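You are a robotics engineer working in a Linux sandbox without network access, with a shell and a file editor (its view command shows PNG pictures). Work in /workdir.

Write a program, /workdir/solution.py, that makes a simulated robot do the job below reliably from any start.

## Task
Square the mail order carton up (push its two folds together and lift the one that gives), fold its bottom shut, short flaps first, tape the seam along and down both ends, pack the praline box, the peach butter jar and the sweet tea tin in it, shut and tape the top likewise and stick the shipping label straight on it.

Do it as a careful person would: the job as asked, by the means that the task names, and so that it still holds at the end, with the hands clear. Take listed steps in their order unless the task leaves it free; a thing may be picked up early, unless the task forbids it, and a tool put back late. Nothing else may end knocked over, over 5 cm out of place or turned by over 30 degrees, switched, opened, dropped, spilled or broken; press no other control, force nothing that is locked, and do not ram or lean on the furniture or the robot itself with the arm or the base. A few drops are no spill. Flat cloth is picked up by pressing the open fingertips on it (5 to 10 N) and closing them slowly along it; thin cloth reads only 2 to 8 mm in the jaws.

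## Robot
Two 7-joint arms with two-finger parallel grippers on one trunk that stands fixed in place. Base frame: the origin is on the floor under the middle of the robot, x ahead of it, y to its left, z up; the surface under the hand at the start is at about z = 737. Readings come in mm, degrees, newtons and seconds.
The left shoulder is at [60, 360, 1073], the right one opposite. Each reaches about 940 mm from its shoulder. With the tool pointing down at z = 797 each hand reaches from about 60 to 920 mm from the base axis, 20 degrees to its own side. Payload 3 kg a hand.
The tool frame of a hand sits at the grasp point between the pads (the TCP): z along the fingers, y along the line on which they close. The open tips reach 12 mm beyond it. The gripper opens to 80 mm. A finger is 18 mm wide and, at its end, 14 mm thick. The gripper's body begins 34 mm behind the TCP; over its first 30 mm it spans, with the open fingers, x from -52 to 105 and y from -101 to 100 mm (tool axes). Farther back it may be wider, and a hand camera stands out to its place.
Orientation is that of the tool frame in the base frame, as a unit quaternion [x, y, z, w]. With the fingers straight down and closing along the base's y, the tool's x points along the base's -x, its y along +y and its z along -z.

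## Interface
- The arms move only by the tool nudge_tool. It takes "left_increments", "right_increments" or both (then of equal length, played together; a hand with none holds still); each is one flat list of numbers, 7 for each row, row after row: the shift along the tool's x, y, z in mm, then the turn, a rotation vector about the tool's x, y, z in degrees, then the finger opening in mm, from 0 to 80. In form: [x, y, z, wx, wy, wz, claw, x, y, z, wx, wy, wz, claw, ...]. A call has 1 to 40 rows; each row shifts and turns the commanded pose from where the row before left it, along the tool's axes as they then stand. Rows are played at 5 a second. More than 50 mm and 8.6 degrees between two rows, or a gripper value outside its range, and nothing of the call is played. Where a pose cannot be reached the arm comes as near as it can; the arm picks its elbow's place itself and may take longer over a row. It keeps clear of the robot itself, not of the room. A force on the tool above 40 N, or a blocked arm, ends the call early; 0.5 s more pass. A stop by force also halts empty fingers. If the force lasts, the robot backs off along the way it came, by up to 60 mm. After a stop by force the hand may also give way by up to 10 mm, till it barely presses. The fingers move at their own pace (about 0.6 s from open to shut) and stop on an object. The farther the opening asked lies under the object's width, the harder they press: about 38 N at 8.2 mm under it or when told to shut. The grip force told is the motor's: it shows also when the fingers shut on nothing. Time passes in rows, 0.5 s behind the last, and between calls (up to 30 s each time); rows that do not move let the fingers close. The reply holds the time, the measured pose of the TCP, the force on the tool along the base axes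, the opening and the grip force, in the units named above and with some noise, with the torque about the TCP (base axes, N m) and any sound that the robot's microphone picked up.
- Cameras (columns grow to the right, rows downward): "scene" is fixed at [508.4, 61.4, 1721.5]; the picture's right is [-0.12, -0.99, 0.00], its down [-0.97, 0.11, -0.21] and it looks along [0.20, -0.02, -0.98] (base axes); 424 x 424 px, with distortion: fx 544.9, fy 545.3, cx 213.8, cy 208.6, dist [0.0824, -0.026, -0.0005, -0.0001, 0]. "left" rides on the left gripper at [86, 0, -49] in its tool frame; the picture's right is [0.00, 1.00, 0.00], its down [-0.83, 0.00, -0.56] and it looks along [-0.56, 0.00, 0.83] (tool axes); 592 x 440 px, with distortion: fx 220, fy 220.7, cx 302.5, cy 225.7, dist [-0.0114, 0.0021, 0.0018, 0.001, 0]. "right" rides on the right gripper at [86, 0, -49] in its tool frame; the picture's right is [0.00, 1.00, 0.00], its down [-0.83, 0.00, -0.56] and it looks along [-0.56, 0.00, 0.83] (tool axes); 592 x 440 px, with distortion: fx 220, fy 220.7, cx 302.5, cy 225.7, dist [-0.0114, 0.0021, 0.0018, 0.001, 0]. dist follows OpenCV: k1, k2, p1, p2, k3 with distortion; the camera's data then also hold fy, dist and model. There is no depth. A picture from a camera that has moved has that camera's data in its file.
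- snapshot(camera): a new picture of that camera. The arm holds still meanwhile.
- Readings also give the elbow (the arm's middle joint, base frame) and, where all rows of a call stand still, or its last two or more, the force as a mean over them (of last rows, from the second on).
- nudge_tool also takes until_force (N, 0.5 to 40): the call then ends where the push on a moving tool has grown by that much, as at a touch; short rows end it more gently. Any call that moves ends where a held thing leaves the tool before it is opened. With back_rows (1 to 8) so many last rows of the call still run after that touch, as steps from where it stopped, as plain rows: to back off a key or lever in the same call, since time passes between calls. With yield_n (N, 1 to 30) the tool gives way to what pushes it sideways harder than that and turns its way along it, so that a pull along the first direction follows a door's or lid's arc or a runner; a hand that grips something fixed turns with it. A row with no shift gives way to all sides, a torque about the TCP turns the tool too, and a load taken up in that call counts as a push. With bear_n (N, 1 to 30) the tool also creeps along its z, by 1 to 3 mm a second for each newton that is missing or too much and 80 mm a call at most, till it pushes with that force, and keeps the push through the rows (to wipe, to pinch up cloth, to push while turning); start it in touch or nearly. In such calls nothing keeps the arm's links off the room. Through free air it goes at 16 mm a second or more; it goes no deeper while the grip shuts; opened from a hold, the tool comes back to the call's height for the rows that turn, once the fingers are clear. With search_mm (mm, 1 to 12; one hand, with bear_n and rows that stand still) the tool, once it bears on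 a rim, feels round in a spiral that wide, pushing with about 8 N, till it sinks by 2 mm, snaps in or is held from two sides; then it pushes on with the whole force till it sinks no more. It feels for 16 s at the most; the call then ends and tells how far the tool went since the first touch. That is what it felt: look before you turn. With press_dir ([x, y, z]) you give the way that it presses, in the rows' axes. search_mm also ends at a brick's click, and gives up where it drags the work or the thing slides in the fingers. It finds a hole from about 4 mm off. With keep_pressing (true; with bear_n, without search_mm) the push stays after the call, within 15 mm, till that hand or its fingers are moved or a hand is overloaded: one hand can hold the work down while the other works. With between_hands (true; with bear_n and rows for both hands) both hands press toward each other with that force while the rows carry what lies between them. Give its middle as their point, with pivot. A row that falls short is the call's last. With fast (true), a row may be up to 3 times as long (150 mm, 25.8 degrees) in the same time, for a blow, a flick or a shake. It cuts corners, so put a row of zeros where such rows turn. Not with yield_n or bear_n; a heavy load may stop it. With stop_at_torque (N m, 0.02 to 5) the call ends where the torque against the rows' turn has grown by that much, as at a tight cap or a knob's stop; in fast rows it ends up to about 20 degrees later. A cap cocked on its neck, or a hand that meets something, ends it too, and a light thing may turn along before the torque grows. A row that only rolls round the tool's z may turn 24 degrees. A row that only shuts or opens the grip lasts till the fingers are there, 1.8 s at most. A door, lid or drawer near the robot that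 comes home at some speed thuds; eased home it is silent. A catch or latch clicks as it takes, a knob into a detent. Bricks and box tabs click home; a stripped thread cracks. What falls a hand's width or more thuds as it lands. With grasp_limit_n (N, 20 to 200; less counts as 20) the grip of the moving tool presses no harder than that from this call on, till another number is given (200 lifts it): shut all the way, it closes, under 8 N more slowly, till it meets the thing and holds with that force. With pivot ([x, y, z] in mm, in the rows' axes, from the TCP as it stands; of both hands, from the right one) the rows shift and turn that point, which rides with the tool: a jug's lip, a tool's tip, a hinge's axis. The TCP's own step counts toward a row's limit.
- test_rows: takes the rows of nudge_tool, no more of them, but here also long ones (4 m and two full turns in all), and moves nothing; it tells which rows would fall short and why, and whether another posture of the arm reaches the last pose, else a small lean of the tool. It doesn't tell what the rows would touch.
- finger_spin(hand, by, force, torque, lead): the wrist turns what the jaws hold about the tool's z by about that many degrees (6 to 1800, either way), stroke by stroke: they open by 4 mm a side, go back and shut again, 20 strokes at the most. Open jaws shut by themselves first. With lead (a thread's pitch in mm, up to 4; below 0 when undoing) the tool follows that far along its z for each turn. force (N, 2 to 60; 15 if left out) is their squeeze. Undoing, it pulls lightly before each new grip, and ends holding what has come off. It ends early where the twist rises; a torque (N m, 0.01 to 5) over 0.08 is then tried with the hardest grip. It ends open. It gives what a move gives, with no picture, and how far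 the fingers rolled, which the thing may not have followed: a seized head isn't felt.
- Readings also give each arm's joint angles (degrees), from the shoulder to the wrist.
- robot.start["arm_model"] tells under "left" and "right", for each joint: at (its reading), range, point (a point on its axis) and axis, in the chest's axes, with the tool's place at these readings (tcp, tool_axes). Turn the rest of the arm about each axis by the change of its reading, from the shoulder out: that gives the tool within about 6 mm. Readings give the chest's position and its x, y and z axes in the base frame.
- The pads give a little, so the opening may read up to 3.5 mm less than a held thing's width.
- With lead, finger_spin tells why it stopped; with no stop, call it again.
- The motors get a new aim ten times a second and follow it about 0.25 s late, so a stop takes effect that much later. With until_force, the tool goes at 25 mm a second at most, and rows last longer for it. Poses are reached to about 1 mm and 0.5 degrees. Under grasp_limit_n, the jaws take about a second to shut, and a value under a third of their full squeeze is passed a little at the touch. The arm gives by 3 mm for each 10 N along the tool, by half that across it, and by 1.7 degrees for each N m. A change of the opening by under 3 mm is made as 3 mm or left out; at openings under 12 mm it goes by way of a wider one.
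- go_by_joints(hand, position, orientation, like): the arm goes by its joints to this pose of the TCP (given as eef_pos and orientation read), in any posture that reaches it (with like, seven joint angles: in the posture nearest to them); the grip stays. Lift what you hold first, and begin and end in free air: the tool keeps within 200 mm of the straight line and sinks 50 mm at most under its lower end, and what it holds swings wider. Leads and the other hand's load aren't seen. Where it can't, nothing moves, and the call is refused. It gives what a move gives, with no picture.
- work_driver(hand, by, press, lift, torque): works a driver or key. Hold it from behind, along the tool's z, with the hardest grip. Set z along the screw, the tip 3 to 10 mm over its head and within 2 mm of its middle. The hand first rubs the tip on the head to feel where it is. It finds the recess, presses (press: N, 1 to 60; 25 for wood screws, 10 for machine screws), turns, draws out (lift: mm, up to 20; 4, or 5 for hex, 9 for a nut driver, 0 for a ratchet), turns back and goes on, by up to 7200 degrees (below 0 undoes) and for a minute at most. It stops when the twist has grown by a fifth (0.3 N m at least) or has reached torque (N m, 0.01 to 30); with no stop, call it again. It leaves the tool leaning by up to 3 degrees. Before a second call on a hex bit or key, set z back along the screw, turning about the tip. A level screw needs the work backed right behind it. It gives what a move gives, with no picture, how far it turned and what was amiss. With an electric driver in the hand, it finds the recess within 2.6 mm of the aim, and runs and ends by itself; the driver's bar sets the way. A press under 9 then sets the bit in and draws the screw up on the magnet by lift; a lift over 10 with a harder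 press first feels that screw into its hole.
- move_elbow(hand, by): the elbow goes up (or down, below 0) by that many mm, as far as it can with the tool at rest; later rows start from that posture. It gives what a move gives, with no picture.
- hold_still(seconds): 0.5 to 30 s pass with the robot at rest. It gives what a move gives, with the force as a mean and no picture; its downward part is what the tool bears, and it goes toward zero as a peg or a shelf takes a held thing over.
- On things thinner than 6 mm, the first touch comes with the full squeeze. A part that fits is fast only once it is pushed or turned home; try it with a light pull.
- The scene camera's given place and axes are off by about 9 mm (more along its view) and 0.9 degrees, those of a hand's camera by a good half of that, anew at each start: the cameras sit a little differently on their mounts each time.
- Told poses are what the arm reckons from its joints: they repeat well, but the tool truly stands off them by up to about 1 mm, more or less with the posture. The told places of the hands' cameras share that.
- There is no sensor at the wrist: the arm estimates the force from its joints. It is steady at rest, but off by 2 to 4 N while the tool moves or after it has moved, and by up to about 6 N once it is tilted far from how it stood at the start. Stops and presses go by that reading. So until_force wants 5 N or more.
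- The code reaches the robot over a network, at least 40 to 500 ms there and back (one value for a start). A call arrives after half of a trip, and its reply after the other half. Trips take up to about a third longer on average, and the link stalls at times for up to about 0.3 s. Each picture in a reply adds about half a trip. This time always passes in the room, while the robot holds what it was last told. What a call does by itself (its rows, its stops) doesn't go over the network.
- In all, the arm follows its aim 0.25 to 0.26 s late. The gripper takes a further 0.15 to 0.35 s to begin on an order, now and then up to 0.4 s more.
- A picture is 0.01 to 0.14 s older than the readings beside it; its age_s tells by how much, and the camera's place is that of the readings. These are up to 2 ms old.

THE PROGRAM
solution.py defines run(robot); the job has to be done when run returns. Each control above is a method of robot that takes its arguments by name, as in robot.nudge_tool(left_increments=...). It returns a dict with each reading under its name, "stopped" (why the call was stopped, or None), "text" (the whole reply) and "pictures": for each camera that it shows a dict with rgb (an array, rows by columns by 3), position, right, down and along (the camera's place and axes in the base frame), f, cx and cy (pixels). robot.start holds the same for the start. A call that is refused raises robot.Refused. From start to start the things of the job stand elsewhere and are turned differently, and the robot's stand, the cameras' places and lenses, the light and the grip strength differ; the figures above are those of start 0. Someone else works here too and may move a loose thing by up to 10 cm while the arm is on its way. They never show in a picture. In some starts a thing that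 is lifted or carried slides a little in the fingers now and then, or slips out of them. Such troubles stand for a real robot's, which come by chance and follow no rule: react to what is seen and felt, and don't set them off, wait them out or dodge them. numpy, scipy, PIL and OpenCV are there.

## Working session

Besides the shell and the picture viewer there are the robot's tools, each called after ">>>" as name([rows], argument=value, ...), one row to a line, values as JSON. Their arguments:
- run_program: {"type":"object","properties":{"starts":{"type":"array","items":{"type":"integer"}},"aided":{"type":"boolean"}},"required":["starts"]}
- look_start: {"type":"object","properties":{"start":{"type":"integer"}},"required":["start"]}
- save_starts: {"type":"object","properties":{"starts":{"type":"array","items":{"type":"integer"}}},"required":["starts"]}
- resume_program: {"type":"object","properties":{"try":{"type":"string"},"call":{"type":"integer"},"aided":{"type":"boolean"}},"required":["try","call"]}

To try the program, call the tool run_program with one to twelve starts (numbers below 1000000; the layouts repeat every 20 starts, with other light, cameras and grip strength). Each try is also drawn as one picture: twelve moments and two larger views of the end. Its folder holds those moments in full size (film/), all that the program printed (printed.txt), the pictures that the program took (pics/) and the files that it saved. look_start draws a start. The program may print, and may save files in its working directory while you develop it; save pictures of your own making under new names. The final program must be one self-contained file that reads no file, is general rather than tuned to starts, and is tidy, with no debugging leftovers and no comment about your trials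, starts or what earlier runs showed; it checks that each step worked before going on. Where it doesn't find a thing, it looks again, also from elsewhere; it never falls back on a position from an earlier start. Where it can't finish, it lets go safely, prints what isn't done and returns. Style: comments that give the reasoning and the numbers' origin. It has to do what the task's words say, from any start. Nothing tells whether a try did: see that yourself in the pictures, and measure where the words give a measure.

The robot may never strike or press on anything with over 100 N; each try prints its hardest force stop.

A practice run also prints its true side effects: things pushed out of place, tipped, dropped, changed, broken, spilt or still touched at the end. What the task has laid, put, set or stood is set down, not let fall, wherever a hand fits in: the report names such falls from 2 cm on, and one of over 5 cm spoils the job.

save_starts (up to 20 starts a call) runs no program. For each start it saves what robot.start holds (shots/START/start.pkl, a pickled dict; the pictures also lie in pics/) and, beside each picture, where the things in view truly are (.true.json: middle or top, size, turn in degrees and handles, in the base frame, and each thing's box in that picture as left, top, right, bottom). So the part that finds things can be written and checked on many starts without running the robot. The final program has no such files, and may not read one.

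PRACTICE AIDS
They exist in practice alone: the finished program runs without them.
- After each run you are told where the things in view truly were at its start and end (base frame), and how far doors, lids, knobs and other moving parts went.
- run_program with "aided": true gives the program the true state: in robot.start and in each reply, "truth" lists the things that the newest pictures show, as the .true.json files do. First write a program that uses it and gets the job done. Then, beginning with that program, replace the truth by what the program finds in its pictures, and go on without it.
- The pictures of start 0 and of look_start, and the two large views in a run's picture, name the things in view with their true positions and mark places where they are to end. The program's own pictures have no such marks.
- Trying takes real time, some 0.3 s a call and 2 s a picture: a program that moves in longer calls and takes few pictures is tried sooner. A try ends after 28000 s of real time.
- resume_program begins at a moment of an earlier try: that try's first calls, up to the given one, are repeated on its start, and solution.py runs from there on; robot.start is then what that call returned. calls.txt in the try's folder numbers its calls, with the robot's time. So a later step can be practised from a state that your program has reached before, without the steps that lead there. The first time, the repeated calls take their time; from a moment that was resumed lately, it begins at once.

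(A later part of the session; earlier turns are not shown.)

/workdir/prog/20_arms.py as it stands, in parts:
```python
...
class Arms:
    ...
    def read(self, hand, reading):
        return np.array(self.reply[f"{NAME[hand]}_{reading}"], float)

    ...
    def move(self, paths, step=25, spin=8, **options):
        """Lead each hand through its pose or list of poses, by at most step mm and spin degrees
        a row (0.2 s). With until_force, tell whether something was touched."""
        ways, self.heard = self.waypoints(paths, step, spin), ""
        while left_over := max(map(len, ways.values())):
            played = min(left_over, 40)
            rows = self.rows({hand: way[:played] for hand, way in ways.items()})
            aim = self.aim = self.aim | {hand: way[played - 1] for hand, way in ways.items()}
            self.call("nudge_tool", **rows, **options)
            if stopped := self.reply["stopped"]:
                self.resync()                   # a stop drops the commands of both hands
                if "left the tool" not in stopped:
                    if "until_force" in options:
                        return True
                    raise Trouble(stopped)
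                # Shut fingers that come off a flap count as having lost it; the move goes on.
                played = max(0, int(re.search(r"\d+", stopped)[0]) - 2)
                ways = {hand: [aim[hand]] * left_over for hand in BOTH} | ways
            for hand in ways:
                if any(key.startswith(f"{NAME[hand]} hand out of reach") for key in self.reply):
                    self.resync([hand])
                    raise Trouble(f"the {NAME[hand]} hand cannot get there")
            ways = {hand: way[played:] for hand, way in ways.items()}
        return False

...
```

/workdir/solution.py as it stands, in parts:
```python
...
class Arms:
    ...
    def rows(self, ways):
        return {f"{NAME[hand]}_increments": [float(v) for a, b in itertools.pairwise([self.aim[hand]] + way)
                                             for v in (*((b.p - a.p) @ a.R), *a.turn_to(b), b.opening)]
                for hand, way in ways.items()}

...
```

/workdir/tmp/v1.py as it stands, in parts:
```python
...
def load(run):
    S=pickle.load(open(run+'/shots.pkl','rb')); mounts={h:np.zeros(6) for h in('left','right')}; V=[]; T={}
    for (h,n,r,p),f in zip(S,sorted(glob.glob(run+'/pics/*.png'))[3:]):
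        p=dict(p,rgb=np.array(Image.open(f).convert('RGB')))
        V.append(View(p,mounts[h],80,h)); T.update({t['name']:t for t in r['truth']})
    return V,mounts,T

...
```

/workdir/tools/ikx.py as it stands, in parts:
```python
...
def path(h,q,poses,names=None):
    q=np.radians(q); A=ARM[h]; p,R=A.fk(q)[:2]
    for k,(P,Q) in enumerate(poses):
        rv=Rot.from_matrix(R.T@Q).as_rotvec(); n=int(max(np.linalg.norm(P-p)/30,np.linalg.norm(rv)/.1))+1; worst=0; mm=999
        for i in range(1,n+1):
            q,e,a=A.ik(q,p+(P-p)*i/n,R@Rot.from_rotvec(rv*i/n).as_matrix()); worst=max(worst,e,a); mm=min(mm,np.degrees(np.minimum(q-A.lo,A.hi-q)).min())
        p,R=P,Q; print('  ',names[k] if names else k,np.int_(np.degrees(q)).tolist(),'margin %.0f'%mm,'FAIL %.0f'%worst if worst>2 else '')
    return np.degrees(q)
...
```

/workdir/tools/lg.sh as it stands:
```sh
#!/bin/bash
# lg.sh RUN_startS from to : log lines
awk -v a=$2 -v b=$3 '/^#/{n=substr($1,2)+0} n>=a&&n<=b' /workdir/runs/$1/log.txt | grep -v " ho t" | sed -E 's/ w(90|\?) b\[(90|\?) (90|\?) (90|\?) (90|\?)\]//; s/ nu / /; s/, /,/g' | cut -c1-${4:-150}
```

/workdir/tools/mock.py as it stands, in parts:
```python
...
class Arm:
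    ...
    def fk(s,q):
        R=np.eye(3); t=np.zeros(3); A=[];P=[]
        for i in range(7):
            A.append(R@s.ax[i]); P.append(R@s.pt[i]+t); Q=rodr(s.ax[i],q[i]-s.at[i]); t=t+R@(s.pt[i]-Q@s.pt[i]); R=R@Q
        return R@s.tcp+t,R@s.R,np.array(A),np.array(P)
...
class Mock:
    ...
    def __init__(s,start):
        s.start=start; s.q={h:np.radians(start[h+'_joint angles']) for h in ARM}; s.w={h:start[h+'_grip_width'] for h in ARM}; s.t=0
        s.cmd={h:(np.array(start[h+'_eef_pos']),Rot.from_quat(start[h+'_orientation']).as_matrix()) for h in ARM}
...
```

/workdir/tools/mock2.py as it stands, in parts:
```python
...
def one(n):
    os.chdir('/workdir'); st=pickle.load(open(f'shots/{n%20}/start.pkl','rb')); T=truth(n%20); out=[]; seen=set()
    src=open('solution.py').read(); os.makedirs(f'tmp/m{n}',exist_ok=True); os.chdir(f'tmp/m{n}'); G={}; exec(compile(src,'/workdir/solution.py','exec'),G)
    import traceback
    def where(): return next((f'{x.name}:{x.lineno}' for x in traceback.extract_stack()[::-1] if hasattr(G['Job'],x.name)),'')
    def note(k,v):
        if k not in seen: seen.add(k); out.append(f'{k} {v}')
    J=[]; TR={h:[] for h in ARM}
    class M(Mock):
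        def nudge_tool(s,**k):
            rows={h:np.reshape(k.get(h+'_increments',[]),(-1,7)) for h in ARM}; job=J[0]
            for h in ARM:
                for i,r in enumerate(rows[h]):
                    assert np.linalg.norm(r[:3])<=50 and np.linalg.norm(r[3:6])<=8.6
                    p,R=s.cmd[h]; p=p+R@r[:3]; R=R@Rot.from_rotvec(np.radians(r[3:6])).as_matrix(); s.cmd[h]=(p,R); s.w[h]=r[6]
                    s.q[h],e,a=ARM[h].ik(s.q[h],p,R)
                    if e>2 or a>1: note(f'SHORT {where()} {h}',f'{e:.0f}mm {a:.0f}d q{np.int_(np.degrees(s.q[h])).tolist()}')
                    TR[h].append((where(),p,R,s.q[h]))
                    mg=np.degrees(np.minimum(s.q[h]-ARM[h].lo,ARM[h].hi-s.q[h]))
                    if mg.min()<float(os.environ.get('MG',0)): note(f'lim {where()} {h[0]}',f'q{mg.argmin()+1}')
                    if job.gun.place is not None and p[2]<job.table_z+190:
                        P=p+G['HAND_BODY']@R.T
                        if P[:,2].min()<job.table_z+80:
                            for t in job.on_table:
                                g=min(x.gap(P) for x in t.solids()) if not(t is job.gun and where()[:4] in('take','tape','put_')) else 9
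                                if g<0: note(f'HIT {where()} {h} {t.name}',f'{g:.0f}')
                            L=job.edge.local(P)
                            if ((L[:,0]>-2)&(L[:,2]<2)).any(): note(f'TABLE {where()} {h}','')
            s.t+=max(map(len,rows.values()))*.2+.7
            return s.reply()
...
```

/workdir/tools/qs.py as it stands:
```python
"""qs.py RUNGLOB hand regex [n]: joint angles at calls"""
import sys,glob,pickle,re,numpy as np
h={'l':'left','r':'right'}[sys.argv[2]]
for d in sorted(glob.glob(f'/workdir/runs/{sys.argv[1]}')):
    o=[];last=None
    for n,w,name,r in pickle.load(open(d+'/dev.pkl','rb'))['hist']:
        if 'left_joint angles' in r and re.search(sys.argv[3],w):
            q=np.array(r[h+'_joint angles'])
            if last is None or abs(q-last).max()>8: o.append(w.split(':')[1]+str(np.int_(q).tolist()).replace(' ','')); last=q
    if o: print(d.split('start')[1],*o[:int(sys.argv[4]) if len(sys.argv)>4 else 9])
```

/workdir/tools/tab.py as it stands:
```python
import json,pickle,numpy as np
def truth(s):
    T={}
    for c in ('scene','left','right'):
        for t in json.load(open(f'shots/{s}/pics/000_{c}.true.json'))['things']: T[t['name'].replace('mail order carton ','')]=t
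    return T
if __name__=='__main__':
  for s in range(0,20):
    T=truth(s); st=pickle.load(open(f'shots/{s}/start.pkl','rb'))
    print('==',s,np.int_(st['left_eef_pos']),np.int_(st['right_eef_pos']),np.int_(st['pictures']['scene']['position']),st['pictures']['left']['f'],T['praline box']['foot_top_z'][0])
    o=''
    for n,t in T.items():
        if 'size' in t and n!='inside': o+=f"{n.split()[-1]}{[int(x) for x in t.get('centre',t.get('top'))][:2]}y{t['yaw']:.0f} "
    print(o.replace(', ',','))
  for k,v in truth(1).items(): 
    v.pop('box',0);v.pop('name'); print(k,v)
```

>>> run_program(starts=[83,87,89,92,96,97], aided=true)

```text
start 83: the program ran to its end; ended at 1257 s after 583 calls; force stops 0; side effects: none; picture: runs/060_start83/film.png
truly, at the start (base frame, mm): mail order carton middle [730.0, 55.0, 740.0], turned -87.0 degrees; praline box middle [730.0, 305.0, 758.0], turned 59.0 degrees; mail order carton inside top [686.0, 52.0, 812.0], turned -87.0 degrees; peach butter jar middle [663.0, -269.0, 771.0], turned -77.0 degrees; sweet tea tin middle [623.0, 329.0, 772.0], turned -46.0 degrees; shipping label middle [829.0, 265.0, 813.0], turned -87.0 degrees; mail order carton back bottom flap middle [652.0, -90.0, 749.0], turned to 0.0 degrees (shut 90.0, open 0.0); mail order carton back wall middle [738.0, -85.0, 749.0], turned to 178.0 degrees (shut 90.0, open 0.0); mail order carton back top flap middle [824.0, -80.0, 749.0], turned to 0.0 degrees (shut 90.0, open 0.0); mail order carton front bottom flap middle [644.0, 50.0, 740.0], turned to 0.0 degrees (shut 90.0, open 0.0); mail order carton left bottom flap middle [646.0, 80.0, 746.0], turned to 0.0 degrees (shut 90.0, open 0.0); red tape gun middle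 [805.0, -328.0, 767.0], turned 13.0 degrees; mail order carton left wall middle [729.0, 85.0, 746.0], turned to 2.0 degrees (shut 90.0, open 0.0); mail order carton front top flap middle [816.0, 59.0, 740.0], turned to 0.0 degrees (shut 90.0, open 0.0); label feeder middle [860.0, 267.0, 776.0], turned -87.0 degrees; mail order carton left top flap middle [811.0, 89.0, 746.0], turned to 0.0 degrees (shut 90.0, open 0.0)
truly, at the end (base frame, mm): mail order carton middle [661.0, -66.0, 791.0], turned 172.0 degrees; shipping label middle [662.0, -26.0, 844.0], turned -98.0 degrees; mail order carton front top flap middle [666.0, -31.0, 841.0], turned to 90.2 degrees (shut 90.0, open 0.0); mail order carton back top flap middle [675.0, 41.0, 841.0], turned to 90.3 degrees (shut 90.0, open 0.0); mail order carton right top flap middle [605.0, 14.0, 837.0], turned to 89.9 degrees (shut 90.0, open 0.0); mail order carton left top flap middle [736.0, -4.0, 837.0], turned to 89.9 degrees (shut 90.0, open 0.0); mail order carton back wall middle [680.0, 76.0, 791.0], turned to 90.2 degrees (shut 90.0, open 0.0); mail order carton right wall middle [569.0, 19.0, 791.0], turned to 89.8 degrees (shut 90.0, open 0.0); mail order carton left wall middle [771.0, -8.0, 791.0], turned to 89.8 degrees (shut 90.0, open 0.0); label feeder middle [860.0, 267.0, 776.0], turned -87.0 degrees; red tape gun middle [805.0, -326.0, 767.0], turned 14.0 degrees
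truly, parts that move: mail order carton back bottom flap turns from 90 (shut) to 0 (open) degrees: 0 at the start, -1.5 to 90.3 on the way, 90 at the end; mail order carton back wall turns from 90 (shut) to 0 (open) degrees: 178 at the start, 45.7 to 178 on the way, 90.2 at the end; mail order carton back top flap turns from 90 (shut) to 0 (open) degrees: 0 at the start, -118.4 to 90.5 on the way, 90.3 at the end; mail order carton front bottom flap turns from 90 (shut) to 0 (open) degrees: 0 at the start, -1.5 to 90.3 on the way, 90 at the end; mail order carton left bottom flap turns from 90 (shut) to 0 (open) degrees: 0 at the start, 0 to 100.3 on the way, 89.7 at the end; mail order carton left wall turns from 90 (shut) to 0 (open) degrees: 2 at the start, 2 to 134.3 on the way, 89.8 at the end; mail order carton front top flap turns from 90 (shut) to 0 (open) degrees: 0 at the start, -119.1 to 90.3 on the way, 90.2 at the end; mail order carton left top flap turns from 90 (shut) to 0 (open) degrees: 0 at the start, -8.3 to 100.7 on the way, 89.9 at the end
Trying to spread the top flaps: the right hand cannot get there.
Trying to spread the top flaps: the right hand cannot get there.

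start 87: the program ran to its end; ended at 849 s after 446 calls; force stops 0; side effects: none; picture: runs/060_start87/film.png
truly, at the start (base frame, mm): mail order carton middle [677.0, 137.0, 749.0], turned -83.0 degrees; praline box middle [666.0, 416.0, 767.0], turned 90.0 degrees; mail order carton inside top [633.0, 132.0, 821.0], turned -83.0 degrees; peach butter jar middle [632.0, -191.0, 780.0], turned -73.0 degrees; sweet tea tin middle [574.0, 354.0, 781.0], turned 162.0 degrees; shipping label middle [762.0, 354.0, 822.0], turned -83.0 degrees; mail order carton back bottom flap middle [609.0, -12.0, 758.0], turned to 0.0 degrees (shut 90.0, open 0.0); mail order carton back wall middle [694.0, -2.0, 758.0], turned to 178.0 degrees (shut 90.0, open 0.0); mail order carton front bottom flap middle [592.0, 127.0, 749.0], turned to 0.0 degrees (shut 90.0, open 0.0); mail order carton left bottom flap middle [592.0, 157.0, 755.0], turned to 0.0 degrees (shut 90.0, open 0.0); mail order carton back top flap middle [780.0, 9.0, 758.0], turned to 0.0 degrees (shut 90.0, open 0.0); mail order carton left wall middle [674.0, 167.0, 755.0], turned to 2.0 degrees (shut 90.0, open 0.0); mail order carton front top flap middle [763.0, 147.0, 749.0], turned to 0.0 degrees (shut 90.0, open 0.0); mail order carton left top flap middle [756.0, 177.0, 755.0], turned to 0.0 degrees (shut 90.0, open 0.0); red tape gun middle [777.0, -240.0, 776.0], turned 17.0 degrees; label feeder middle [793.0, 358.0, 785.0], turned -83.0 degrees
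truly, at the end (base frame, mm): mail order carton middle [620.0, -37.0, 800.0], turned 174.0 degrees; praline box middle [666.0, 416.0, 767.0], turned 90.0 degrees; mail order carton inside top [627.0, 34.0, 755.0], turned 174.0 degrees; peach butter jar middle [631.0, -366.0, 780.0], turned -73.0 degrees; sweet tea tin middle [574.0, 354.0, 781.0], turned 162.0 degrees; shipping label middle [762.0, 354.0, 822.0], turned -83.0 degrees; mail order carton back top flap middle [637.0, 139.0, 864.0], turned to -68.1 degrees (shut 90.0, open 0.0); mail order carton front top flap middle [617.0, -71.0, 863.0], turned to -69.5 degrees (shut 90.0, open 0.0); mail order carton right top flap middle [496.0, 47.0, 866.0], turned to -56.7 degrees (shut 90.0, open 0.0); mail order carton back wall middle [634.0, 106.0, 800.0], turned to 90.1 degrees (shut 90.0, open 0.0); mail order carton right wall middle [526.0, 44.0, 800.0], turned to 89.9 degrees (shut 90.0, open 0.0); mail order carton left top flap middle [727.0, 25.0, 882.0], turned to 1.5 degrees (shut 90.0, open 0.0); mail order carton back bottom flap middle [630.0, 70.0, 749.0], turned to 90.0 degrees (shut 90.0, open 0.0); label feeder middle [793.0, 358.0, 785.0], turned -83.0 degrees; mail order carton front bottom flap middle [623.0, -2.0, 749.0], turned to 90.0 degrees (shut 90.0, open 0.0); mail order carton right bottom flap middle [561.0, 41.0, 753.0], turned to 89.7 degrees (shut 90.0, open 0.0)
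truly, parts that move: mail order carton back bottom flap turns from 90 (shut) to 0 (open) degrees: 0 at the start, -1.5 to 90 on the way, 90 at the end; mail order carton back wall turns from 90 (shut) to 0 (open) degrees: 178 at the start, 45 to 178 on the way, 90.1 at the end; mail order carton front bottom flap turns from 90 (shut) to 0 (open) degrees: 0 at the start, -1.4 to 90 on the way, 90 at the end; mail order carton left bottom flap turns from 90 (shut) to 0 (open) degrees: 0 at the start, 0 to 98.9 on the way, 89.7 at the end; mail order carton back top flap turns from 90 (shut) to 0 (open) degrees: 0 at the start, -116 to 1.5 on the way, -68.1 at the end; mail order carton left wall turns from 90 (shut) to 0 (open) degrees: 2 at the start, 2 to 135 on the way, 89.9 at the end; mail order carton front top flap turns from 90 (shut) to 0 (open) degrees: 0 at the start, -117.1 to 7.4 on the way, -69.5 at the end; mail order carton left top flap turns from 90 (shut) to 0 (open) degrees: 0 at the start, -1.4 to 6 on the way, 1.5 at the end
Trying to tape the bottom: the right hand cannot get there.
Trying to spread the top flaps: the right hand cannot get there.
Trying to spread the top flaps: the right hand cannot get there.
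Trying to spread the top flaps: the right hand cannot get there.
Trying to spread the top flaps: the right hand cannot get there.

start 89: the program ran to its end; ended at 1216 s after 580 calls; force stops 4, the hardest at 45 N; side effects: none; picture: runs/060_start89/film.png
truly, at the start (base frame, mm): mail order carton middle [658.0, -44.0, 737.0], turned -80.0 degrees; praline box middle [661.0, 230.0, 755.0], turned 129.0 degrees; mail order carton inside top [614.0, -52.0, 809.0], turned -80.0 degrees; peach butter jar middle [564.0, -373.0, 768.0], turned -75.0 degrees; sweet tea tin middle [656.0, 125.0, 769.0], turned 102.0 degrees; shipping label middle [800.0, 130.0, 810.0], turned -52.0 degrees; mail order carton back bottom flap middle [598.0, -197.0, 746.0], turned to 0.0 degrees (shut 90.0, open 0.0); mail order carton back wall middle [683.0, -182.0, 746.0], turned to 178.0 degrees (shut 90.0, open 0.0); mail order carton back top flap middle [768.0, -167.0, 746.0], turned to 0.0 degrees (shut 90.0, open 0.0); mail order carton left bottom flap middle [571.0, -29.0, 743.0], turned to 0.0 degrees (shut 90.0, open 0.0); mail order carton front bottom flap middle [573.0, -60.0, 737.0], turned to 0.0 degrees (shut 90.0, open 0.0); red tape gun middle [775.0, -469.0, 764.0], turned -8.0 degrees; mail order carton left wall middle [653.0, -15.0, 743.0], turned to 2.0 degrees (shut 90.0, open 0.0); mail order carton left top flap middle [734.0, 0.0, 743.0], turned to 0.0 degrees (shut 90.0, open 0.0); mail order carton front top flap middle [743.0, -29.0, 737.0], turned to 0.0 degrees (shut 90.0, open 0.0); label feeder middle [825.0, 149.0, 773.0], turned -52.0 degrees
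truly, at the end (base frame, mm): mail order carton middle [618.0, -222.0, 788.0], turned -178.0 degrees; shipping label middle [800.0, 130.0, 810.0], turned -52.0 degrees; mail order carton front top flap middle [617.0, -186.0, 838.0], turned to 90.3 degrees (shut 90.0, open 0.0); mail order carton right top flap middle [549.0, -152.0, 834.0], turned to 89.9 degrees (shut 90.0, open 0.0); mail order carton back top flap middle [614.0, -114.0, 838.0], turned to 90.3 degrees (shut 90.0, open 0.0); mail order carton right wall middle [514.0, -153.0, 788.0], turned to 89.7 degrees (shut 90.0, open 0.0); mail order carton left top flap middle [682.0, -148.0, 834.0], turned to 89.9 degrees (shut 90.0, open 0.0); mail order carton back wall middle [613.0, -78.0, 788.0], turned to 90.3 degrees (shut 90.0, open 0.0); mail order carton left wall middle [717.0, -147.0, 788.0], turned to 89.7 degrees (shut 90.0, open 0.0); label feeder middle [825.0, 149.0, 773.0], turned -52.0 degrees; red tape gun middle [776.0, -467.0, 764.0], turned -7.0 degrees
truly, parts that move: mail order carton back bottom flap turns from 90 (shut) to 0 (open) degrees: 0 at the start, -2.2 to 90.3 on the way, 90 at the end; mail order carton back wall turns from 90 (shut) to 0 (open) degrees: 178 at the start, 45 to 178 on the way, 90.3 at the end; mail order carton back top flap turns from 90 (shut) to 0 (open) degrees: 0 at the start, -115.2 to 90.5 on the way, 90.3 at the end; mail order carton left bottom flap turns from 90 (shut) to 0 (open) degrees: 0 at the start, 0 to 100.8 on the way, 89.7 at the end; mail order carton front bottom flap turns from 90 (shut) to 0 (open) degrees: 0 at the start, -1.4 to 90.3 on the way, 90 at the end; mail order carton left wall turns from 90 (shut) to 0 (open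) degrees: 2 at the start, 2 to 135 on the way, 89.7 at the end; mail order carton left top flap turns from 90 (shut) to 0 (open) degrees: 0 at the start, -8.9 to 101.6 on the way, 89.9 at the end; mail order carton front top flap turns from 90 (shut) to 0 (open) degrees: 0 at the start, -114.5 to 90.3 on the way, 90.3 at the end
Trying to stick the label on: stopped in row 6 (left hand): the force on the tool passed its limit at 45 N (the readings are from after the stop) (hand on the other arm); the commanded pose is now the measured one.
Trying to stick the label on: stopped in row 6 (left hand): the force on the tool passed its limit at 44 N (the readings are from after the stop) (hand on the other arm); the commanded pose is now the measured one.
Trying to stick the label on: stopped in row 6 (right hand): the force on the tool passed its limit at 45 N (the readings are from after the stop) (hand on the other arm); the commanded pose is now the measured one.
Trying to stick the label on: stopped in row 6 (right hand): the force on the tool passed its limit at 45 N (the readings are from after the stop) (hand on the other arm); the commanded pose is now the measured one.

start 92: the program ran to its end; ended at 1315 s after 675 calls; force stops 0; side effects: none; picture: runs/060_start92/film.png
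truly, at the start (base frame, mm): mail order carton middle [716.0, -35.0, 736.0], turned -86.0 degrees; praline box middle [690.0, 268.0, 754.0], turned 178.0 degrees; mail order carton inside top [671.0, -38.0, 808.0], turned -86.0 degrees; peach butter jar middle [651.0, -360.0, 768.0], turned -76.0 degrees; sweet tea tin middle [652.0, 171.0, 768.0], turned -172.0 degrees; shipping label middle [812.0, 176.0, 810.0], turned -86.0 degrees; mail order carton back bottom flap middle [638.0, -180.0, 745.0], turned to 0.0 degrees (shut 90.0, open 0.0); label feeder middle [843.0, 178.0, 772.0], turned -86.0 degrees; mail order carton left bottom flap middle [631.0, -10.0, 743.0], turned to 0.0 degrees (shut 90.0, open 0.0); mail order carton back wall middle [724.0, -175.0, 745.0], turned to 178.0 degrees (shut 90.0, open 0.0); mail order carton left wall middle [714.0, -5.0, 743.0], turned to 2.0 degrees (shut 90.0, open 0.0); mail order carton front bottom flap middle [629.0, -41.0, 736.0], turned to 0.0 degrees (shut 90.0, open 0.0); mail order carton back top flap middle [811.0, -169.0, 745.0], turned to 0.0 degrees (shut 90.0, open 0.0); red tape gun middle [794.0, -417.0, 763.0], turned 14.0 degrees; mail order carton left top flap middle [796.0, 0.0, 743.0], turned to 0.0 degrees (shut 90.0, open 0.0); mail order carton front top flap middle [802.0, -30.0, 736.0], turned to 0.0 degrees (shut 90.0, open 0.0)
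truly, at the end (base frame, mm): mail order carton middle [662.0, -103.0, 787.0], turned -176.0 degrees; shipping label middle [658.0, -64.0, 839.0], turned -87.0 degrees; mail order carton back top flap middle [655.0, 5.0, 837.0], turned to 90.3 degrees (shut 90.0, open 0.0); mail order carton front top flap middle [660.0, -67.0, 837.0], turned to 90.2 degrees (shut 90.0, open 0.0); mail order carton right top flap middle [592.0, -35.0, 834.0], turned to 89.9 degrees (shut 90.0, open 0.0); mail order carton back wall middle [653.0, 41.0, 787.0], turned to 90.2 degrees (shut 90.0, open 0.0); mail order carton left top flap middle [724.0, -27.0, 834.0], turned to 89.9 degrees (shut 90.0, open 0.0); mail order carton right wall middle [556.0, -37.0, 787.0], turned to 89.8 degrees (shut 90.0, open 0.0); mail order carton left wall middle [759.0, -25.0, 787.0], turned to 89.8 degrees (shut 90.0, open 0.0); label feeder middle [843.0, 178.0, 772.0], turned -86.0 degrees; red tape gun middle [798.0, -417.0, 763.0], turned 14.0 degrees
truly, parts that move: mail order carton back bottom flap turns from 90 (shut) to 0 (open) degrees: 0 at the start, -3.2 to 90.3 on the way, 90 at the end; mail order carton left bottom flap turns from 90 (shut) to 0 (open) degrees: 0 at the start, 0 to 99.6 on the way, 89.7 at the end; mail order carton back wall turns from 90 (shut) to 0 (open) degrees: 178 at the start, 45 to 178 on the way, 90.2 at the end; mail order carton left wall turns from 90 (shut) to 0 (open) degrees: 2 at the start, 2 to 135 on the way, 89.8 at the end; mail order carton front bottom flap turns from 90 (shut) to 0 (open) degrees: 0 at the start, -1.5 to 90.3 on the way, 90 at the end; mail order carton back top flap turns from 90 (shut) to 0 (open) degrees: 0 at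 the start, -113.7 to 90.4 on the way, 90.3 at the end; mail order carton left top flap turns from 90 (shut) to 0 (open) degrees: 0 at the start, -10.8 to 99.6 on the way, 89.9 at the end; mail order carton front top flap turns from 90 (shut) to 0 (open) degrees: 0 at the start, -114.5 to 90.3 on the way, 90.2 at the end
Trying to pack the goods: it has slipped out of the left hand.
Trying to fold the short top flaps: the right hand cannot get there.
Trying to fold the short top flaps: the right hand cannot get there.
Trying to tape the top: the left hand cannot get there.

start 96: the program ran to its end; ended at 1216 s after 648 calls; force stops 0; side effects: none; picture: runs/060_start96/film.png
truly, at the start (base frame, mm): mail order carton middle [703.0, -125.0, 752.0], turned -77.0 degrees; praline box middle [720.0, 155.0, 770.0], turned -20.0 degrees; mail order carton inside top [659.0, -135.0, 823.0], turned -77.0 degrees; peach butter jar middle [678.0, -417.0, 783.0], turned -68.0 degrees; sweet tea tin middle [720.0, 44.0, 783.0], turned -114.0 degrees; shipping label middle [912.0, 72.0, 825.0], turned -64.0 degrees; mail order carton back bottom flap middle [649.0, -281.0, 760.0], turned to 0.0 degrees (shut 90.0, open 0.0); mail order carton back wall middle [733.0, -262.0, 760.0], turned to 178.0 degrees (shut 90.0, open 0.0); mail order carton front bottom flap middle [619.0, -144.0, 752.0], turned to 0.0 degrees (shut 90.0, open 0.0); mail order carton left bottom flap middle [616.0, -114.0, 758.0], turned to 0.0 degrees (shut 90.0, open 0.0); mail order carton left wall middle [696.0, -96.0, 758.0], turned to 2.0 degrees (shut 90.0, open 0.0); mail order carton back top flap middle [818.0, -243.0, 760.0], turned to 0.0 degrees (shut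 90.0, open 0.0); mail order carton left top flap middle [777.0, -78.0, 758.0], turned to 0.0 degrees (shut 90.0, open 0.0); red tape gun middle [734.0, -556.0, 779.0], turned -5.0 degrees
truly, at the end (base frame, mm): mail order carton middle [654.0, -229.0, 802.0], turned 171.0 degrees; shipping label middle [912.0, 72.0, 825.0], turned -64.0 degrees; mail order carton front top flap middle [659.0, -194.0, 853.0], turned to 90.3 degrees (shut 90.0, open 0.0); mail order carton right top flap middle [599.0, -148.0, 849.0], turned to 89.9 degrees (shut 90.0, open 0.0); mail order carton back top flap middle [670.0, -122.0, 853.0], turned to 90.3 degrees (shut 90.0, open 0.0); mail order carton left top flap middle [730.0, -168.0, 849.0], turned to 89.9 degrees (shut 90.0, open 0.0); mail order carton right wall middle [564.0, -142.0, 802.0], turned to 89.9 degrees (shut 90.0, open 0.0); mail order carton left wall middle [765.0, -173.0, 802.0], turned to 89.9 degrees (shut 90.0, open 0.0); mail order carton back wall middle [676.0, -87.0, 802.0], turned to 90.1 degrees (shut 90.0, open 0.0); red tape gun middle [736.0, -553.0, 779.0], turned -5.0 degrees; label feeder middle [940.0, 86.0, 787.0], turned -64.0 degrees
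truly, parts that move: mail order carton back bottom flap turns from 90 (shut) to 0 (open) degrees: 0 at the start, -1.5 to 90.3 on the way, 90 at the end; mail order carton back wall turns from 90 (shut) to 0 (open) degrees: 178 at the start, 45 to 178 on the way, 90.1 at the end; mail order carton front bottom flap turns from 90 (shut) to 0 (open) degrees: 0 at the start, -1.5 to 90.3 on the way, 90 at the end; mail order carton left bottom flap turns from 90 (shut) to 0 (open) degrees: 0 at the start, 0 to 101.1 on the way, 89.7 at the end; mail order carton left wall turns from 90 (shut) to 0 (open) degrees: 2 at the start, 2 to 135 on the way, 89.9 at the end; mail order carton back top flap turns from 90 (shut) to 0 (open) degrees: 0 at the start, -115.4 to 90.4 on the way, 90.3 at the end; mail order carton left top flap turns from 90 (shut) to 0 (open) degrees: 0 at the start, -10 to 99.3 on the way, 89.9 at the end; mail order carton front top flap turns from 90 (shut) to 0 (open) degrees: 0 at the start, -116.2 to 90.3 on the way, 90.3 at the end
Trying to make room for the carton: it has slipped out of the left hand.
Trying to tape the bottom: the fingers are not astride the seam.
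Trying to fold the short top flaps: the right hand cannot get there.
Trying to fold the short top flaps: the right hand cannot get there.
Trying to stick the label on: the carton cannot be made out.
Trying to stick the label on: the carton cannot be made out.
Trying to stick the label on: the carton cannot be made out.
Trying to stick the label on: the carton cannot be made out.

start 97: the program ran to its end; ended at 1147 s after 519 calls; force stops 1, the hardest at 40 N; side effects: none; picture: runs/060_start97/film.png
truly, at the start (base frame, mm): mail order carton middle [698.0, -83.0, 745.0], turned -91.0 degrees; praline box middle [693.0, 197.0, 763.0], turned -124.0 degrees; mail order carton inside top [654.0, -82.0, 816.0], turned -91.0 degrees; peach butter jar middle [627.0, -370.0, 776.0], turned -78.0 degrees; sweet tea tin middle [593.0, 98.0, 776.0], turned -79.0 degrees; shipping label middle [837.0, 99.0, 818.0], turned -94.0 degrees; mail order carton back bottom flap middle [611.0, -222.0, 753.0], turned to 0.0 degrees (shut 90.0, open 0.0); mail order carton back wall middle [697.0, -223.0, 753.0], turned to 178.0 degrees (shut 90.0, open 0.0); mail order carton back top flap middle [783.0, -224.0, 753.0], turned to 0.0 degrees (shut 90.0, open 0.0); mail order carton front bottom flap middle [612.0, -82.0, 745.0], turned to 0.0 degrees (shut 90.0, open 0.0); mail order carton left bottom flap middle [616.0, -52.0, 751.0], turned to 0.0 degrees (shut 90.0, open 0.0); red tape gun middle [718.0, -502.0, 772.0], turned -5.0 degrees; mail order carton left wall middle [699.0, -53.0, 751.0], turned to 2.0 degrees (shut 90.0, open 0.0); carton leaflet middle [927.0, -214.0, 875.0], turned -89.0 degrees; label feeder middle [868.0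, 97.0, 780.0], turned -94.0 degrees; mail order carton front top flap middle [785.0, -84.0, 745.0], turned to 0.0 degrees (shut 90.0, open 0.0)
truly, at the end (base frame, mm): mail order carton middle [628.0, -132.0, 795.0], turned 176.0 degrees; shipping label middle [627.0, -93.0, 848.0], turned -94.0 degrees; mail order carton front top flap middle [630.0, -96.0, 846.0], turned to 89.9 degrees (shut 90.0, open 0.0); mail order carton back top flap middle [635.0, -24.0, 846.0], turned to 90.0 degrees (shut 90.0, open 0.0); mail order carton right top flap middle [566.0, -56.0, 842.0], turned to 89.7 degrees (shut 90.0, open 0.0); mail order carton back wall middle [637.0, 12.0, 795.0], turned to 90.2 degrees (shut 90.0, open 0.0); mail order carton left top flap middle [698.0, -64.0, 842.0], turned to 89.7 degrees (shut 90.0, open 0.0); mail order carton right wall middle [531.0, -53.0, 795.0], turned to 89.8 degrees (shut 90.0, open 0.0); mail order carton left wall middle [734.0, -67.0, 795.0], turned to 89.8 degrees (shut 90.0, open 0.0); label feeder middle [867.0, 97.0, 780.0], turned -94.0 degrees; carton leaflet middle [927.0, -214.0, 875.0], turned -89.0 degrees; red tape gun middle [720.0, -502.0, 772.0], turned -6.0 degrees
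truly, parts that move: mail order carton back bottom flap turns from 90 (shut) to 0 (open) degrees: 0 at the start, -1.5 to 90.3 on the way, 90 at the end; mail order carton back wall turns from 90 (shut) to 0 (open) degrees: 178 at the start, 45.3 to 178 on the way, 90.2 at the end; mail order carton back top flap turns from 90 (shut) to 0 (open) degrees: 0 at the start, -115.1 to 90.5 on the way, 90 at the end; mail order carton front bottom flap turns from 90 (shut) to 0 (open) degrees: 0 at the start, -0.8 to 90.3 on the way, 90 at the end; mail order carton left bottom flap turns from 90 (shut) to 0 (open) degrees: 0 at the start, 0 to 100.3 on the way, 89.7 at the end; mail order carton left wall turns from 90 (shut) to 0 (open) degrees: 2 at the start, 2 to 134.7 on the way, 89.8 at the end; mail order carton front top flap turns from 90 (shut) to 0 (open) degrees: 0 at the start, -114.9 to 90.3 on the way, 89.9 at the end; mail order carton left top flap turns from 90 (shut) to 0 (open) degrees: 0 at the start, -9.6 to 100.2 on the way, 89.7 at the end
Trying to stick the label on: stopped in row 2 (left hand): the force on the tool passed its limit at 40 N (the readings are from after the stop); the commanded pose is now the measured one.
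```

```bash
cd /workdir; export OMP_NUM_THREADS=1; cat > tools/tr.py <<'EOF'
"""tr.py RUN: where moves fell short or stopped, with the joints before and after"""
import sys,glob,pickle,numpy as np
for d in sorted(glob.glob(f'/workdir/runs/{sys.argv[1]}*')):
    H=[h for h in pickle.load(open(d+'/dev.pkl','rb'))['hist'] if 'left_joint angles' in h[3]]; seen=set()
    for i,(n,w,name,r) in enumerate(H):
        for h in('left','right'):
            k=[k for k in r if k.startswith(h+' hand out of')]; st=r.get('stopped') or ''
            if (k or (f'({h} hand)' in st and 'limit' in st)) and (w,h) not in seen:
                seen.add((w,h)); q=lambda r:str(np.int_(r[h+'_joint angles']).tolist()).replace(' ','')
                print(d.split('start')[1],n,w,h[0],q(H[i-1][3]),q(r),(k[0][len(h)+18:]+' '+str(r[k[0]]))[:70] if k else st[:20])
EOF
python tools/tr.py 060; grep -h ROLLER runs/060_*/log.txt | tr -d '\n'; grep -c ' go t' runs/0{59,60}_start8[37]/log.txt
```

```text
83 287 spread_top:1443 r [17,25,19,126,7,19,-53] [14,12,21,121,10,36,-53] , approached as far as the arm can row 7 (row 7: the arm would meet th
87 212 check_tape:1566 r [12,-3,26,124,0,47,9] [12,-3,26,124,0,48,5] , approached as far as the arm can row 1 (row 1: the arm would meet th
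87 346 spread_top:1443 r [13,22,26,130,4,18,-52] [8,9,30,125,10,36,-55] , approached as far as the arm can row 7 (row 7: the arm would meet th
87 349 back_off:1023 r [7,5,30,125,13,41,-57] [7,4,30,125,13,41,-57] , approached as far as the arm can row 1 (row 1: the arm would meet th
89 502 see_box:992 l [10,3,14,120,6,51,-53] [15,-5,19,132,4,44,1] stopped in row 6 (le
89 563 see_box:992 r [1,0,14,125,8,51,-64] [5,-13,21,139,10,44,-12] stopped in row 6 (ri
92 419 fold_near_top_flap:1465 r [127,73,-77,144,114,57,-121] [48,23,-19,121,39,28,-95] , approached as far as the arm can row 23 (row 23: the arm would meet 
92 422 back_off:1023 r [49,18,-21,123,34,31,-92] [50,11,-23,122,25,37,-85] , approached as far as the arm can row 5 (row 5: the arm would meet th
92 549 check_tape:1566 l [27,5,10,127,-4,36,10] [26,5,10,127,-4,36,9] , approached as far as the arm can row 1 (row 1: the arm would meet th
96 431 fold_near_top_flap:1465 r [129,78,-79,143,110,57,-103] [65,25,-38,122,48,30,-90] , approached as far as the arm can row 22 (row 22: the arm would meet 
96 434 back_off:1023 r [68,18,-42,125,41,31,-86] [71,11,-47,124,29,35,-77] , approached as far as the arm can row 5 (row 5: the arm would meet th
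97 461 peel_label:1736 l [-1,53,23,86,-129,24,32] [-1,52,23,86,-130,24,32] stopped in row 2 (le
  ROLLER 36 [-0.5, 0.5] s0.50  ROLLER 94 [1.0, 0.0] s0.55  ROLLER 33 [2.5, 6.5] s0.51  ROLLER 46 [-1.0, 1.5] s0.51  ROLLER 42 [1.0, 4.0] s0.55  ROLLER 82 [4.0, 4.5] s0.57  ROLLER 39 [1.5, -3.5] s0.69  ROLLER 96 [3.0, 5.0] s0.51  ROLLER 107 [-1.0, 2.0] s0.49  ROLLER 58 [-3.0, -1.0] s0.72  ROLLER 100 [-0.5, -5.0] s0.73  ROLLER 36 [1.5, 2.5] s0.64  ROLLER 73 [2.0, 4.5] s0.55runs/059_start83/log.txt:5
runs/059_start87/log.txt:3
runs/060_start83/log.txt:15
runs/060_start87/log.txt:13
```

```bash
cd /workdir; export OMP_NUM_THREADS=1; python - <<'EOF'
import pickle,numpy as np
for s,ns in((83,[287]),(87,[212,346]),(89,[502]),(92,[419,549]),(96,[431])):
    H=[h for h in pickle.load(open(f'runs/060_start{s}/dev.pkl','rb'))['hist'] if 'left_joint angles' in h[3]]
    for n,w,name,r in H:
        if n in ns:
            print(s,n,[v for k,v in r.items() if 'out of' in k][:1] if s==83 else '',*[np.int_(r[h+k]).tolist() for h in('left','right') for k in('_eef_pos','_elbow')])
EOF
python tools/qs.py '060_start87' r 'spread_top|see_box' 30 | tr ' ' '\n' | tail -n +2| head -14 | tr '\n' ' '; echo;  python tools/qs.py '059_start83' r 'spread_top' 6; sed -n '1443p;1566p;1465p;1023p;1736p' solution.py; bash tools/lg.sh 060_start97 457 464 130
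```

```text
83 287 ['row 7 (row 7: the arm would meet the other arm; short by 10.0 mm and 0.0 degrees)'] [708, 72, 867] [317, 294, 1262] [541, 3, 974] [191, -294, 1364]
87 212  [795, 36, 980] [309, 256, 1258] [502, -10, 1076] [108, -311, 1391]
87 346  [664, 100, 877] [275, 278, 1304] [504, 17, 977] [177, -300, 1371]
89 502  [486, 47, 1037] [97, 320, 1395] [485, -126, 1037] [57, -328, 1397]
92 419  [695, 42, 864] [288, 228, 1264] [590, -60, 881] [211, -230, 1331]
92 549  [520, 13, 993] [152, 296, 1379] [818, -33, 898] [333, -238, 1201]
96 431  [723, -10, 880] [313, 224, 1227] [597, -85, 897] [187, -206, 1331]
992[-10,4,34,108,4,63,-52] 992[3,3,20,108,5,63,-53] 992[13,3,10,108,5,63,-53] 992[5,6,19,115,4,53,-53] 1426[8,22,22,106,5,44,-60] 1428[3,31,21,116,5,27,-69] 1431[1,16,24,112,8,45,-67] 992[2,5,22,116,4,53,-53] 1439[10,22,26,118,4,31,-56] 1441[13,22,26,130,4,19,-52] 1443[8,9,30,125,10,36,-55] 992[0,5,23,116,4,53,-53] 1426[5,23,26,106,3,43,-58] 1428[1,31,23,116,2,27,-66] 
83 1380[12,27,14,99,8,46,-64] 1382[6,35,14,108,10,30,-74] 1385[5,21,15,106,10,46,-70] 1393[13,25,18,113,7,33,-59] 1395[17,25,18,125,9,20,-58] 1397[14,12,20,120,11,39,-58]
                self.move({hand: self.over(self.arms.aim[hand])}, 16)
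        self.move({RIGHT: [near_flap(a) for a in (-85, -63, -42)] + [near_flap(-42).raised(90)]})
        self.move({RIGHT: [near_flap(a) for a in steps(start, 70, 6)]})
        self.move({hand: [beyond.raised(60), self.watching(hand)], -hand: self.watching(-hand)})
        if not self.arms.grip(LEFT, 200, -1, 2):
#457 peel_label:1732 go t1018 l[0,0,0]F[0,0,0]w80 r[0,0,0]F[-1,1,-1]w80 t[90 90 90 90] in[633,-60,751] y176 
#458 peel_label:1733 t1021 l[0,0,0]F[-1,1,-1]w40 r[0,0,0]F[-1,0,0]w80 t[90 90 90 90] in[633,-60,751] y176 
#459 peel_label:1734 t1024 l[0,0,1]F[0,1,-1]w40 r[0,0,0]F[-1,0,0]w80 t[90 90 90 90] in[633,-60,751] y176 
#460 peel_label:1735 t1026 l[0,0,0]F[0,0,-1]w40 r[0,0,0]F[-1,0,0]w80 t[90 90 90 90] in[633,-60,751] y176 
#461 peel_label:1736 t1027 l[2,-1,8]F[-1,0,2]w0 r[0,0,0]F[-1,1,0]w80 t[90 90 90 90] in[633,-60,751] y176 {'stopped': 'stopped in r
== TROUBLE Trouble('stopped in row 2 (left hand): the force on the tool passed its limit at 40 N (the readings are from after the 
#462 back_off:1019 t1029 l[0,0,0]F[0,-2,2]w0 r[0,0,0]F[-1,1,0]w80 t[90 90 90 90] in[633,-60,751] y176 
#463 back_off:1019 t1031 l[0,0,-1]F[0,0,-1]w14 r[0,0,0]F[-1,1,0]w80 t[90 90 90 90] in[633,-60,751] y176 
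#464 back_off:1022 t1032 l[1,1,-1]F[0,1,-1]w14 r[0,0,0]F[-1,1,0]w80 t[90 90 90 90] in[633,-60,751] y176 
```

```bash
cd /workdir; export OMP_NUM_THREADS=1; for d in runs/059_start{84,88,94,95} runs/060_start{83,92,97}; do grep -E "FIT label|peel_label.*w[01] r" $d/log.txt | tail -3 | sed -E 's/.*(err[^ ]* [^ ]* [^ ]*).*/\1/; s/.* l(\[[^r]*) r.*/\1/' | tr '\n' ' '; echo; done; grep -B8 '#457' runs/060_start97/log.txt | grep 'FIT label'
cat > tools/selfc.py <<'EOF'
import sys,glob,pickle,numpy as np
sys.path.insert(0,'/workdir/tools')
from mock import ARM
def chain(h,q):
    x,R,A,P=ARM[h].fk(q); z=R[:,2]; f=x-210*z
    return [P[3],P[5]+A[5]*((f-P[5])@A[5]),f,x-110*z,x-40*z]
T=np.linspace(0,1,12)[:,None]
def dist(ql,qr):
    a,b=chain('left',ql),chain('right',qr); S=lambda c:[c[i]+T*(c[i+1]-c[i]) for i in range(4)]
    D=np.array([[np.linalg.norm(u[:,None]-v,axis=-1).min() for v in S(b)] for u in S(a)]); return np.minimum(D,D.T)[np.triu_indices(4)]
if __name__=='__main__':
    ok=[]
    for d in sorted(glob.glob('/workdir/runs/059_*')+glob.glob('/workdir/runs/06*')):
        seen=set()
        for n,w,name,r in pickle.load(open(d+'/dev.pkl','rb'))['hist']:
            if 'left_joint angles' not in r: continue
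            D=dist(*(np.radians(r[h+'_joint angles']) for h in ARM))
            if 'meet the other' in r['text']:
                if w not in seen: seen.add(w); print(d[-2:],w,np.int_(D))
            elif 'back_off' not in w: ok.append((D,w))
    A=np.array([o[0] for o in ok]); print(np.int_(A.min(0)),[ok[i][1][:14] for i in A.argmin(0)])
EOF
python tools/selfc.py
```

```text
err[-0.5, 1.1] -0.0 [1,-1,7]F[-1,0,17]w1 [0,0,-1]F[1,-2,4]w0 
err[0.8, -0.9] -0.3 [1,0,8]F[-3,5,12]w0 [0,0,-1]F[-6,3,0]w0 
err[0.9, 0.8] 0.3 [2,-2,8]F[3,-7,13]w1 [0,0,-1]F[-1,-3,2]w0 
err[-2.0, 0.4] -0.3 [3,0,6]F[6,-1,9]w0 [1,0,1]F[1,0,1]w0 
err[-2.0, -1.0] -0.2 [1,-1,8]F[1,-1,7]w0 [0,0,-1]F[3,1,-6]w0 
err[0.9, -0.4] 0.2 [2,0,8]F[3,-1,14]w0 [-1,0,-1]F[2,0,1]w0 
err[-0.2, 0.5] -0.5 [4,0,7]F[5,0,10]w0 [0,0,-1]F[0,1,-2]w0 
  FIT label [76] [836.1, 98.9, 743.3] -3.7 s0.65 err[0.9, 0.2] -0.3 tilt0 0.3s
  FIT label [79] [836.4, 98.9, 743.3] -3.7 s0.68 err[0.6, 0.2] -0.3 tilt0 0.3s
83 spread_top:1443 [288 236 188 177 241 188 177 220 198 199]
87 check_tape:1566 [279 218 176 170 261 204 187 233 226 262]
87 spread_top:1443 [278 227 182 173 233 182 173 219 198 198]
87 back_off:1023 [292 250 196 174 261 197 174 232 209 214]
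92 fold_near_top_flap:1465 [238 218 202 202 218 202 202 192 180 163]
92 back_off:1023 [274 258 200 183 258 200 183 216 186 187]
92 check_tape:1566 [269 206 170 167 261 204 187 236 229 266]
96 fold_near_top_flap:1465 [233 212 196 197 212 196 197 191 179 162]
96 back_off:1023 [271 248 194 180 249 194 180 216 185 186]
[222 202 169 165 199 180 167 147 137 101] ['fold_near_top_', 'spread_top:143', 'check_tape:156', 'check_tape:156', 'spread_top:142', 'spread_top:144', 'hold_shut:1468', 'spread_top:142', 'fold_long_top_', 'fold_long_top_']
```

```bash
cd /workdir; export OMP_NUM_THREADS=1; cat > tools/selfc.py <<'EOF'
"""distances between the two arms: hand to forearm, hand to wrist, hand to hand, arm to arm"""
import sys,glob,pickle,numpy as np
sys.path.insert(0,'/workdir/tools')
from mock import ARM
from scipy.spatial import cKDTree
G={}; exec(open('/workdir/prog/10_geometry.py').read()+open('/workdir/prog/20_arms.py').read(),G); B=G['HAND_BODY']; TREE=cKDTree(B); B=B[::3]
T=np.linspace(0,1,16)[:,None]
def chain(h,q):
    x,R,A,P=ARM[h].fk(q); f=x-210*R[:,2]; w=P[5]+A[5]*((f-P[5])@A[5])
    return x,R,P[3]+T*(w-P[3]),w+T[::3]*(f-w)
def dist(ql,qr):
    a,b=chain('left',ql),chain('right',qr); d=lambda c,P:TREE.query((P-c[0])@c[1])[0].min()
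    return np.array([min(d(a,b[2]),d(b,a[2])),min(d(a,b[3]),d(b,a[3])),d(a,b[0]+B@b[1].T) if np.linalg.norm(a[0]-b[0])<330 else 200,np.linalg.norm(np.vstack(a[2:])[:,None]-np.vstack(b[2:]),axis=-1).min()])
if __name__=='__main__':
    ok=[]
    for d in sorted(glob.glob('/workdir/runs/059_*')+glob.glob('/workdir/runs/06*')):
        seen=set()
        for n,w,name,r in pickle.load(open(d+'/dev.pkl','rb'))['hist']:
            if 'left_joint angles' not in r: continue
            D=dist(*(np.radians(r[h+'_joint angles']) for h in ARM))
            if 'meet the other' in r['text'] or 'on the other arm' in r['text']:
                if w not in seen and 'back' not in w: seen.add(w); print(d[-2:],w,np.int_(D))
            elif 'back_off' not in w: ok.append((D,w))
    A=np.array([o[0] for o in ok]); print(np.int_(A.min(0)),[ok[i][1][:14] for i in A.argmin(0)])
EOF
python tools/selfc.py
```

```text
83 spread_top:1443 [122 122  74 236]
87 check_tape:1566 [ 95 136 128 218]
87 spread_top:1443 [118 118  74 226]
89 see_box:992 [170 140   2 220]
92 fold_near_top_flap:1465 [151 147  45 218]
92 check_tape:1566 [ 88 136 138 206]
96 fold_near_top_flap:1465 [145 143  44 212]
[ 85  82   0 199] ['check_tape:156', 'hold_shut:1468', 'lay_tape:1587', 'spread_top:142']
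```

```bash
cd /workdir; export OMP_NUM_THREADS=1; cat > tools/selfm.py <<'EOF'
"""closest approaches of the arms over the mock traces"""
import sys,glob,pickle,numpy as np,collections
sys.path.insert(0,'/workdir/tools')
from selfc import dist
from multiprocessing import Pool
def f(n):
    D={}
    for w,ql,qr in pickle.load(open(f'/workdir/tmp/m{n}/trace.pkl','rb'))['both']: D[w]=np.minimum(D.get(w,999),dist(ql,qr))
    return D
R=Pool(2).map(f,sys.argv[1:] or range(20)); src=open('/workdir/solution.py').read().split('\n'); last=None
for w in sorted({w for D in R for w in D},key=lambda w:int(w.split(':')[1])):
    m=np.min([D[w] for D in R if w in D],0)
    if (m<[105,100,12,250]).any() and (last is None or abs(m-last).max()>6): last=m; print(w,np.int_(m),src[int(w.split(':')[1])-1].strip().replace('self.','').replace('move','')[:62])
EOF
python - <<'EOF'
s=open('/workdir/tools/mock2.py').read()
s=s.replace("TR={h:[] for h in ARM}","TR={h:[] for h in [*ARM,'both']}")
s=s.replace("""            s.t+=max(map""","""            N=max(map(len,rows.values())); TR['both']+=[(where(),*[TR[h][i-N][3] if len(rows[h]) else s.q[h] for h in ARM]) for i in range(N)]
            s.t+=max(map""")
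open('/workdir/tools/mock2.py','w').write(s)
EOF
python tools/mock2.py >/dev/null; python tools/selfm.py
```

```text
see_box:992 [172 105  12 238] views += arms.look({hand: watching(hand, azimuth) for hand in 
open_carton:1250 [199 184 200 224] views = arms.look({hand: pose.raised(140) for hand, pose in ap
open_carton:1255 [206 184 200 224] (apart, 5)
open_carton:1258 [180 154 200 194] (at_folds([(place, 2, 5)], -20), 4)
open_carton:1260 [214 160 200 200] (at_folds([(goal, 2, -4)], -20), 4)
open_carton:1261 [256 206 200 249] (at_folds([(goal, 2, -4)]), spin=5)
crease_short_flap:1341 [148 142   1 230] ({hand: [pressing(start).raised(90), pressing(start).raised(15
crease_short_flap:1346 [158 152   9 241] ({hand: pressing(48).raised(70)})
fold_long_bottom_flaps:1397 [162 163  38 249] ({hand: on_long_flap(other, 49)}, 3)
fold_long_bottom_flaps:1400 [134 135  69 203] ({other: [pinching(0, -190), halfway.raised(30).opened(80)]})
fold_long_bottom_flaps:1403 [163 163  61 217] ({hand: on_long_flap(hand, start).raised(25)}, 20)
fold_long_bottom_flaps:1405 [148 149  95 230] crease(hand, start)
spread_top:1426 [164 151  22 206] (long_flaps([start], 60))
spread_top:1439 [141 138  38 204] ({LEFT: [on_rim(25).raised(110), on_rim(25).raised(18)], RIGHT
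spread_top:1440 [134 133  46 207] arms.press(LEFT, on_rim(25), 15)
spread_top:1443 [119 119  57 213] ({RIGHT: [near_flap(a) for a in (-85, -63, -42)] + [near_flap(
spread_top:1444 [125 125  50 217] ({LEFT: on_rim(25).raised(130)})
fold_near_top_flap:1465 [142 142  43 210] ({RIGHT: [near_flap(a) for a in steps(start, 70, 6)]})
fold_near_top_flap:1466 [151 145  42 210] ({LEFT: [on_rim(42).raised(60), on_rim(42).d(130 * UP + 80 * b
fold_long_top_flaps:1493 [140 140  23 215] ({RIGHT: on_short_flaps.raised(70)}, 20)
fold_long_top_flaps:1497 [148 148  17 212] ({hand: [long_flap(hand, a) for a in steps(start, 92, 6)] + [l
hold_shut:1515 [171  83  29 218] ({LEFT: [Pose(box(-30, 30, box.top + 140), axes(-UP + 0.4 * bo
hold_shut:1516 [171  84  48 232] ({LEFT: holding.raised(12)}, 6)
check_tape:1564 [ 83 134 109 196] views = arms.look({hand: [watching(hand), beyond.raised(60), b
check_tape:1566 [ 97 131  82 225] ({hand: [beyond.raised(60), watching(hand)], -hand: watching(-
lay_tape:1586 [148 166  15 226] ({RIGHT: [gun(end + 28, 30, 86), gun(end + 26, -52, 86)]}, 10)
lay_tape:1587 [148 152   4 225] far = touch_wall(1, -52, 86)
lay_tape:1589 [149 137   5 225] ({RIGHT: [gun(far - into, z, dip) for into, z, dip in ((3, -50
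lay_tape:1590 [155 140  19 234] ({RIGHT: [gun(far + 6, -2, 86), gun(far + 8, 8, 88), gun(end +
lay_tape:1591 [181 181  53 241] arms.press(RIGHT, gun(end - 8, 11, 94), 3)
lay_tape:1592 [175 164  49 242] ({RIGHT: arms.aim[RIGHT].d(-18 * box.ex)}, 5)
lay_tape:1600 [160 164  34 232] ({LEFT: [astride.raised(12), astride.d(45 * UP - 30 * box.ex),
```

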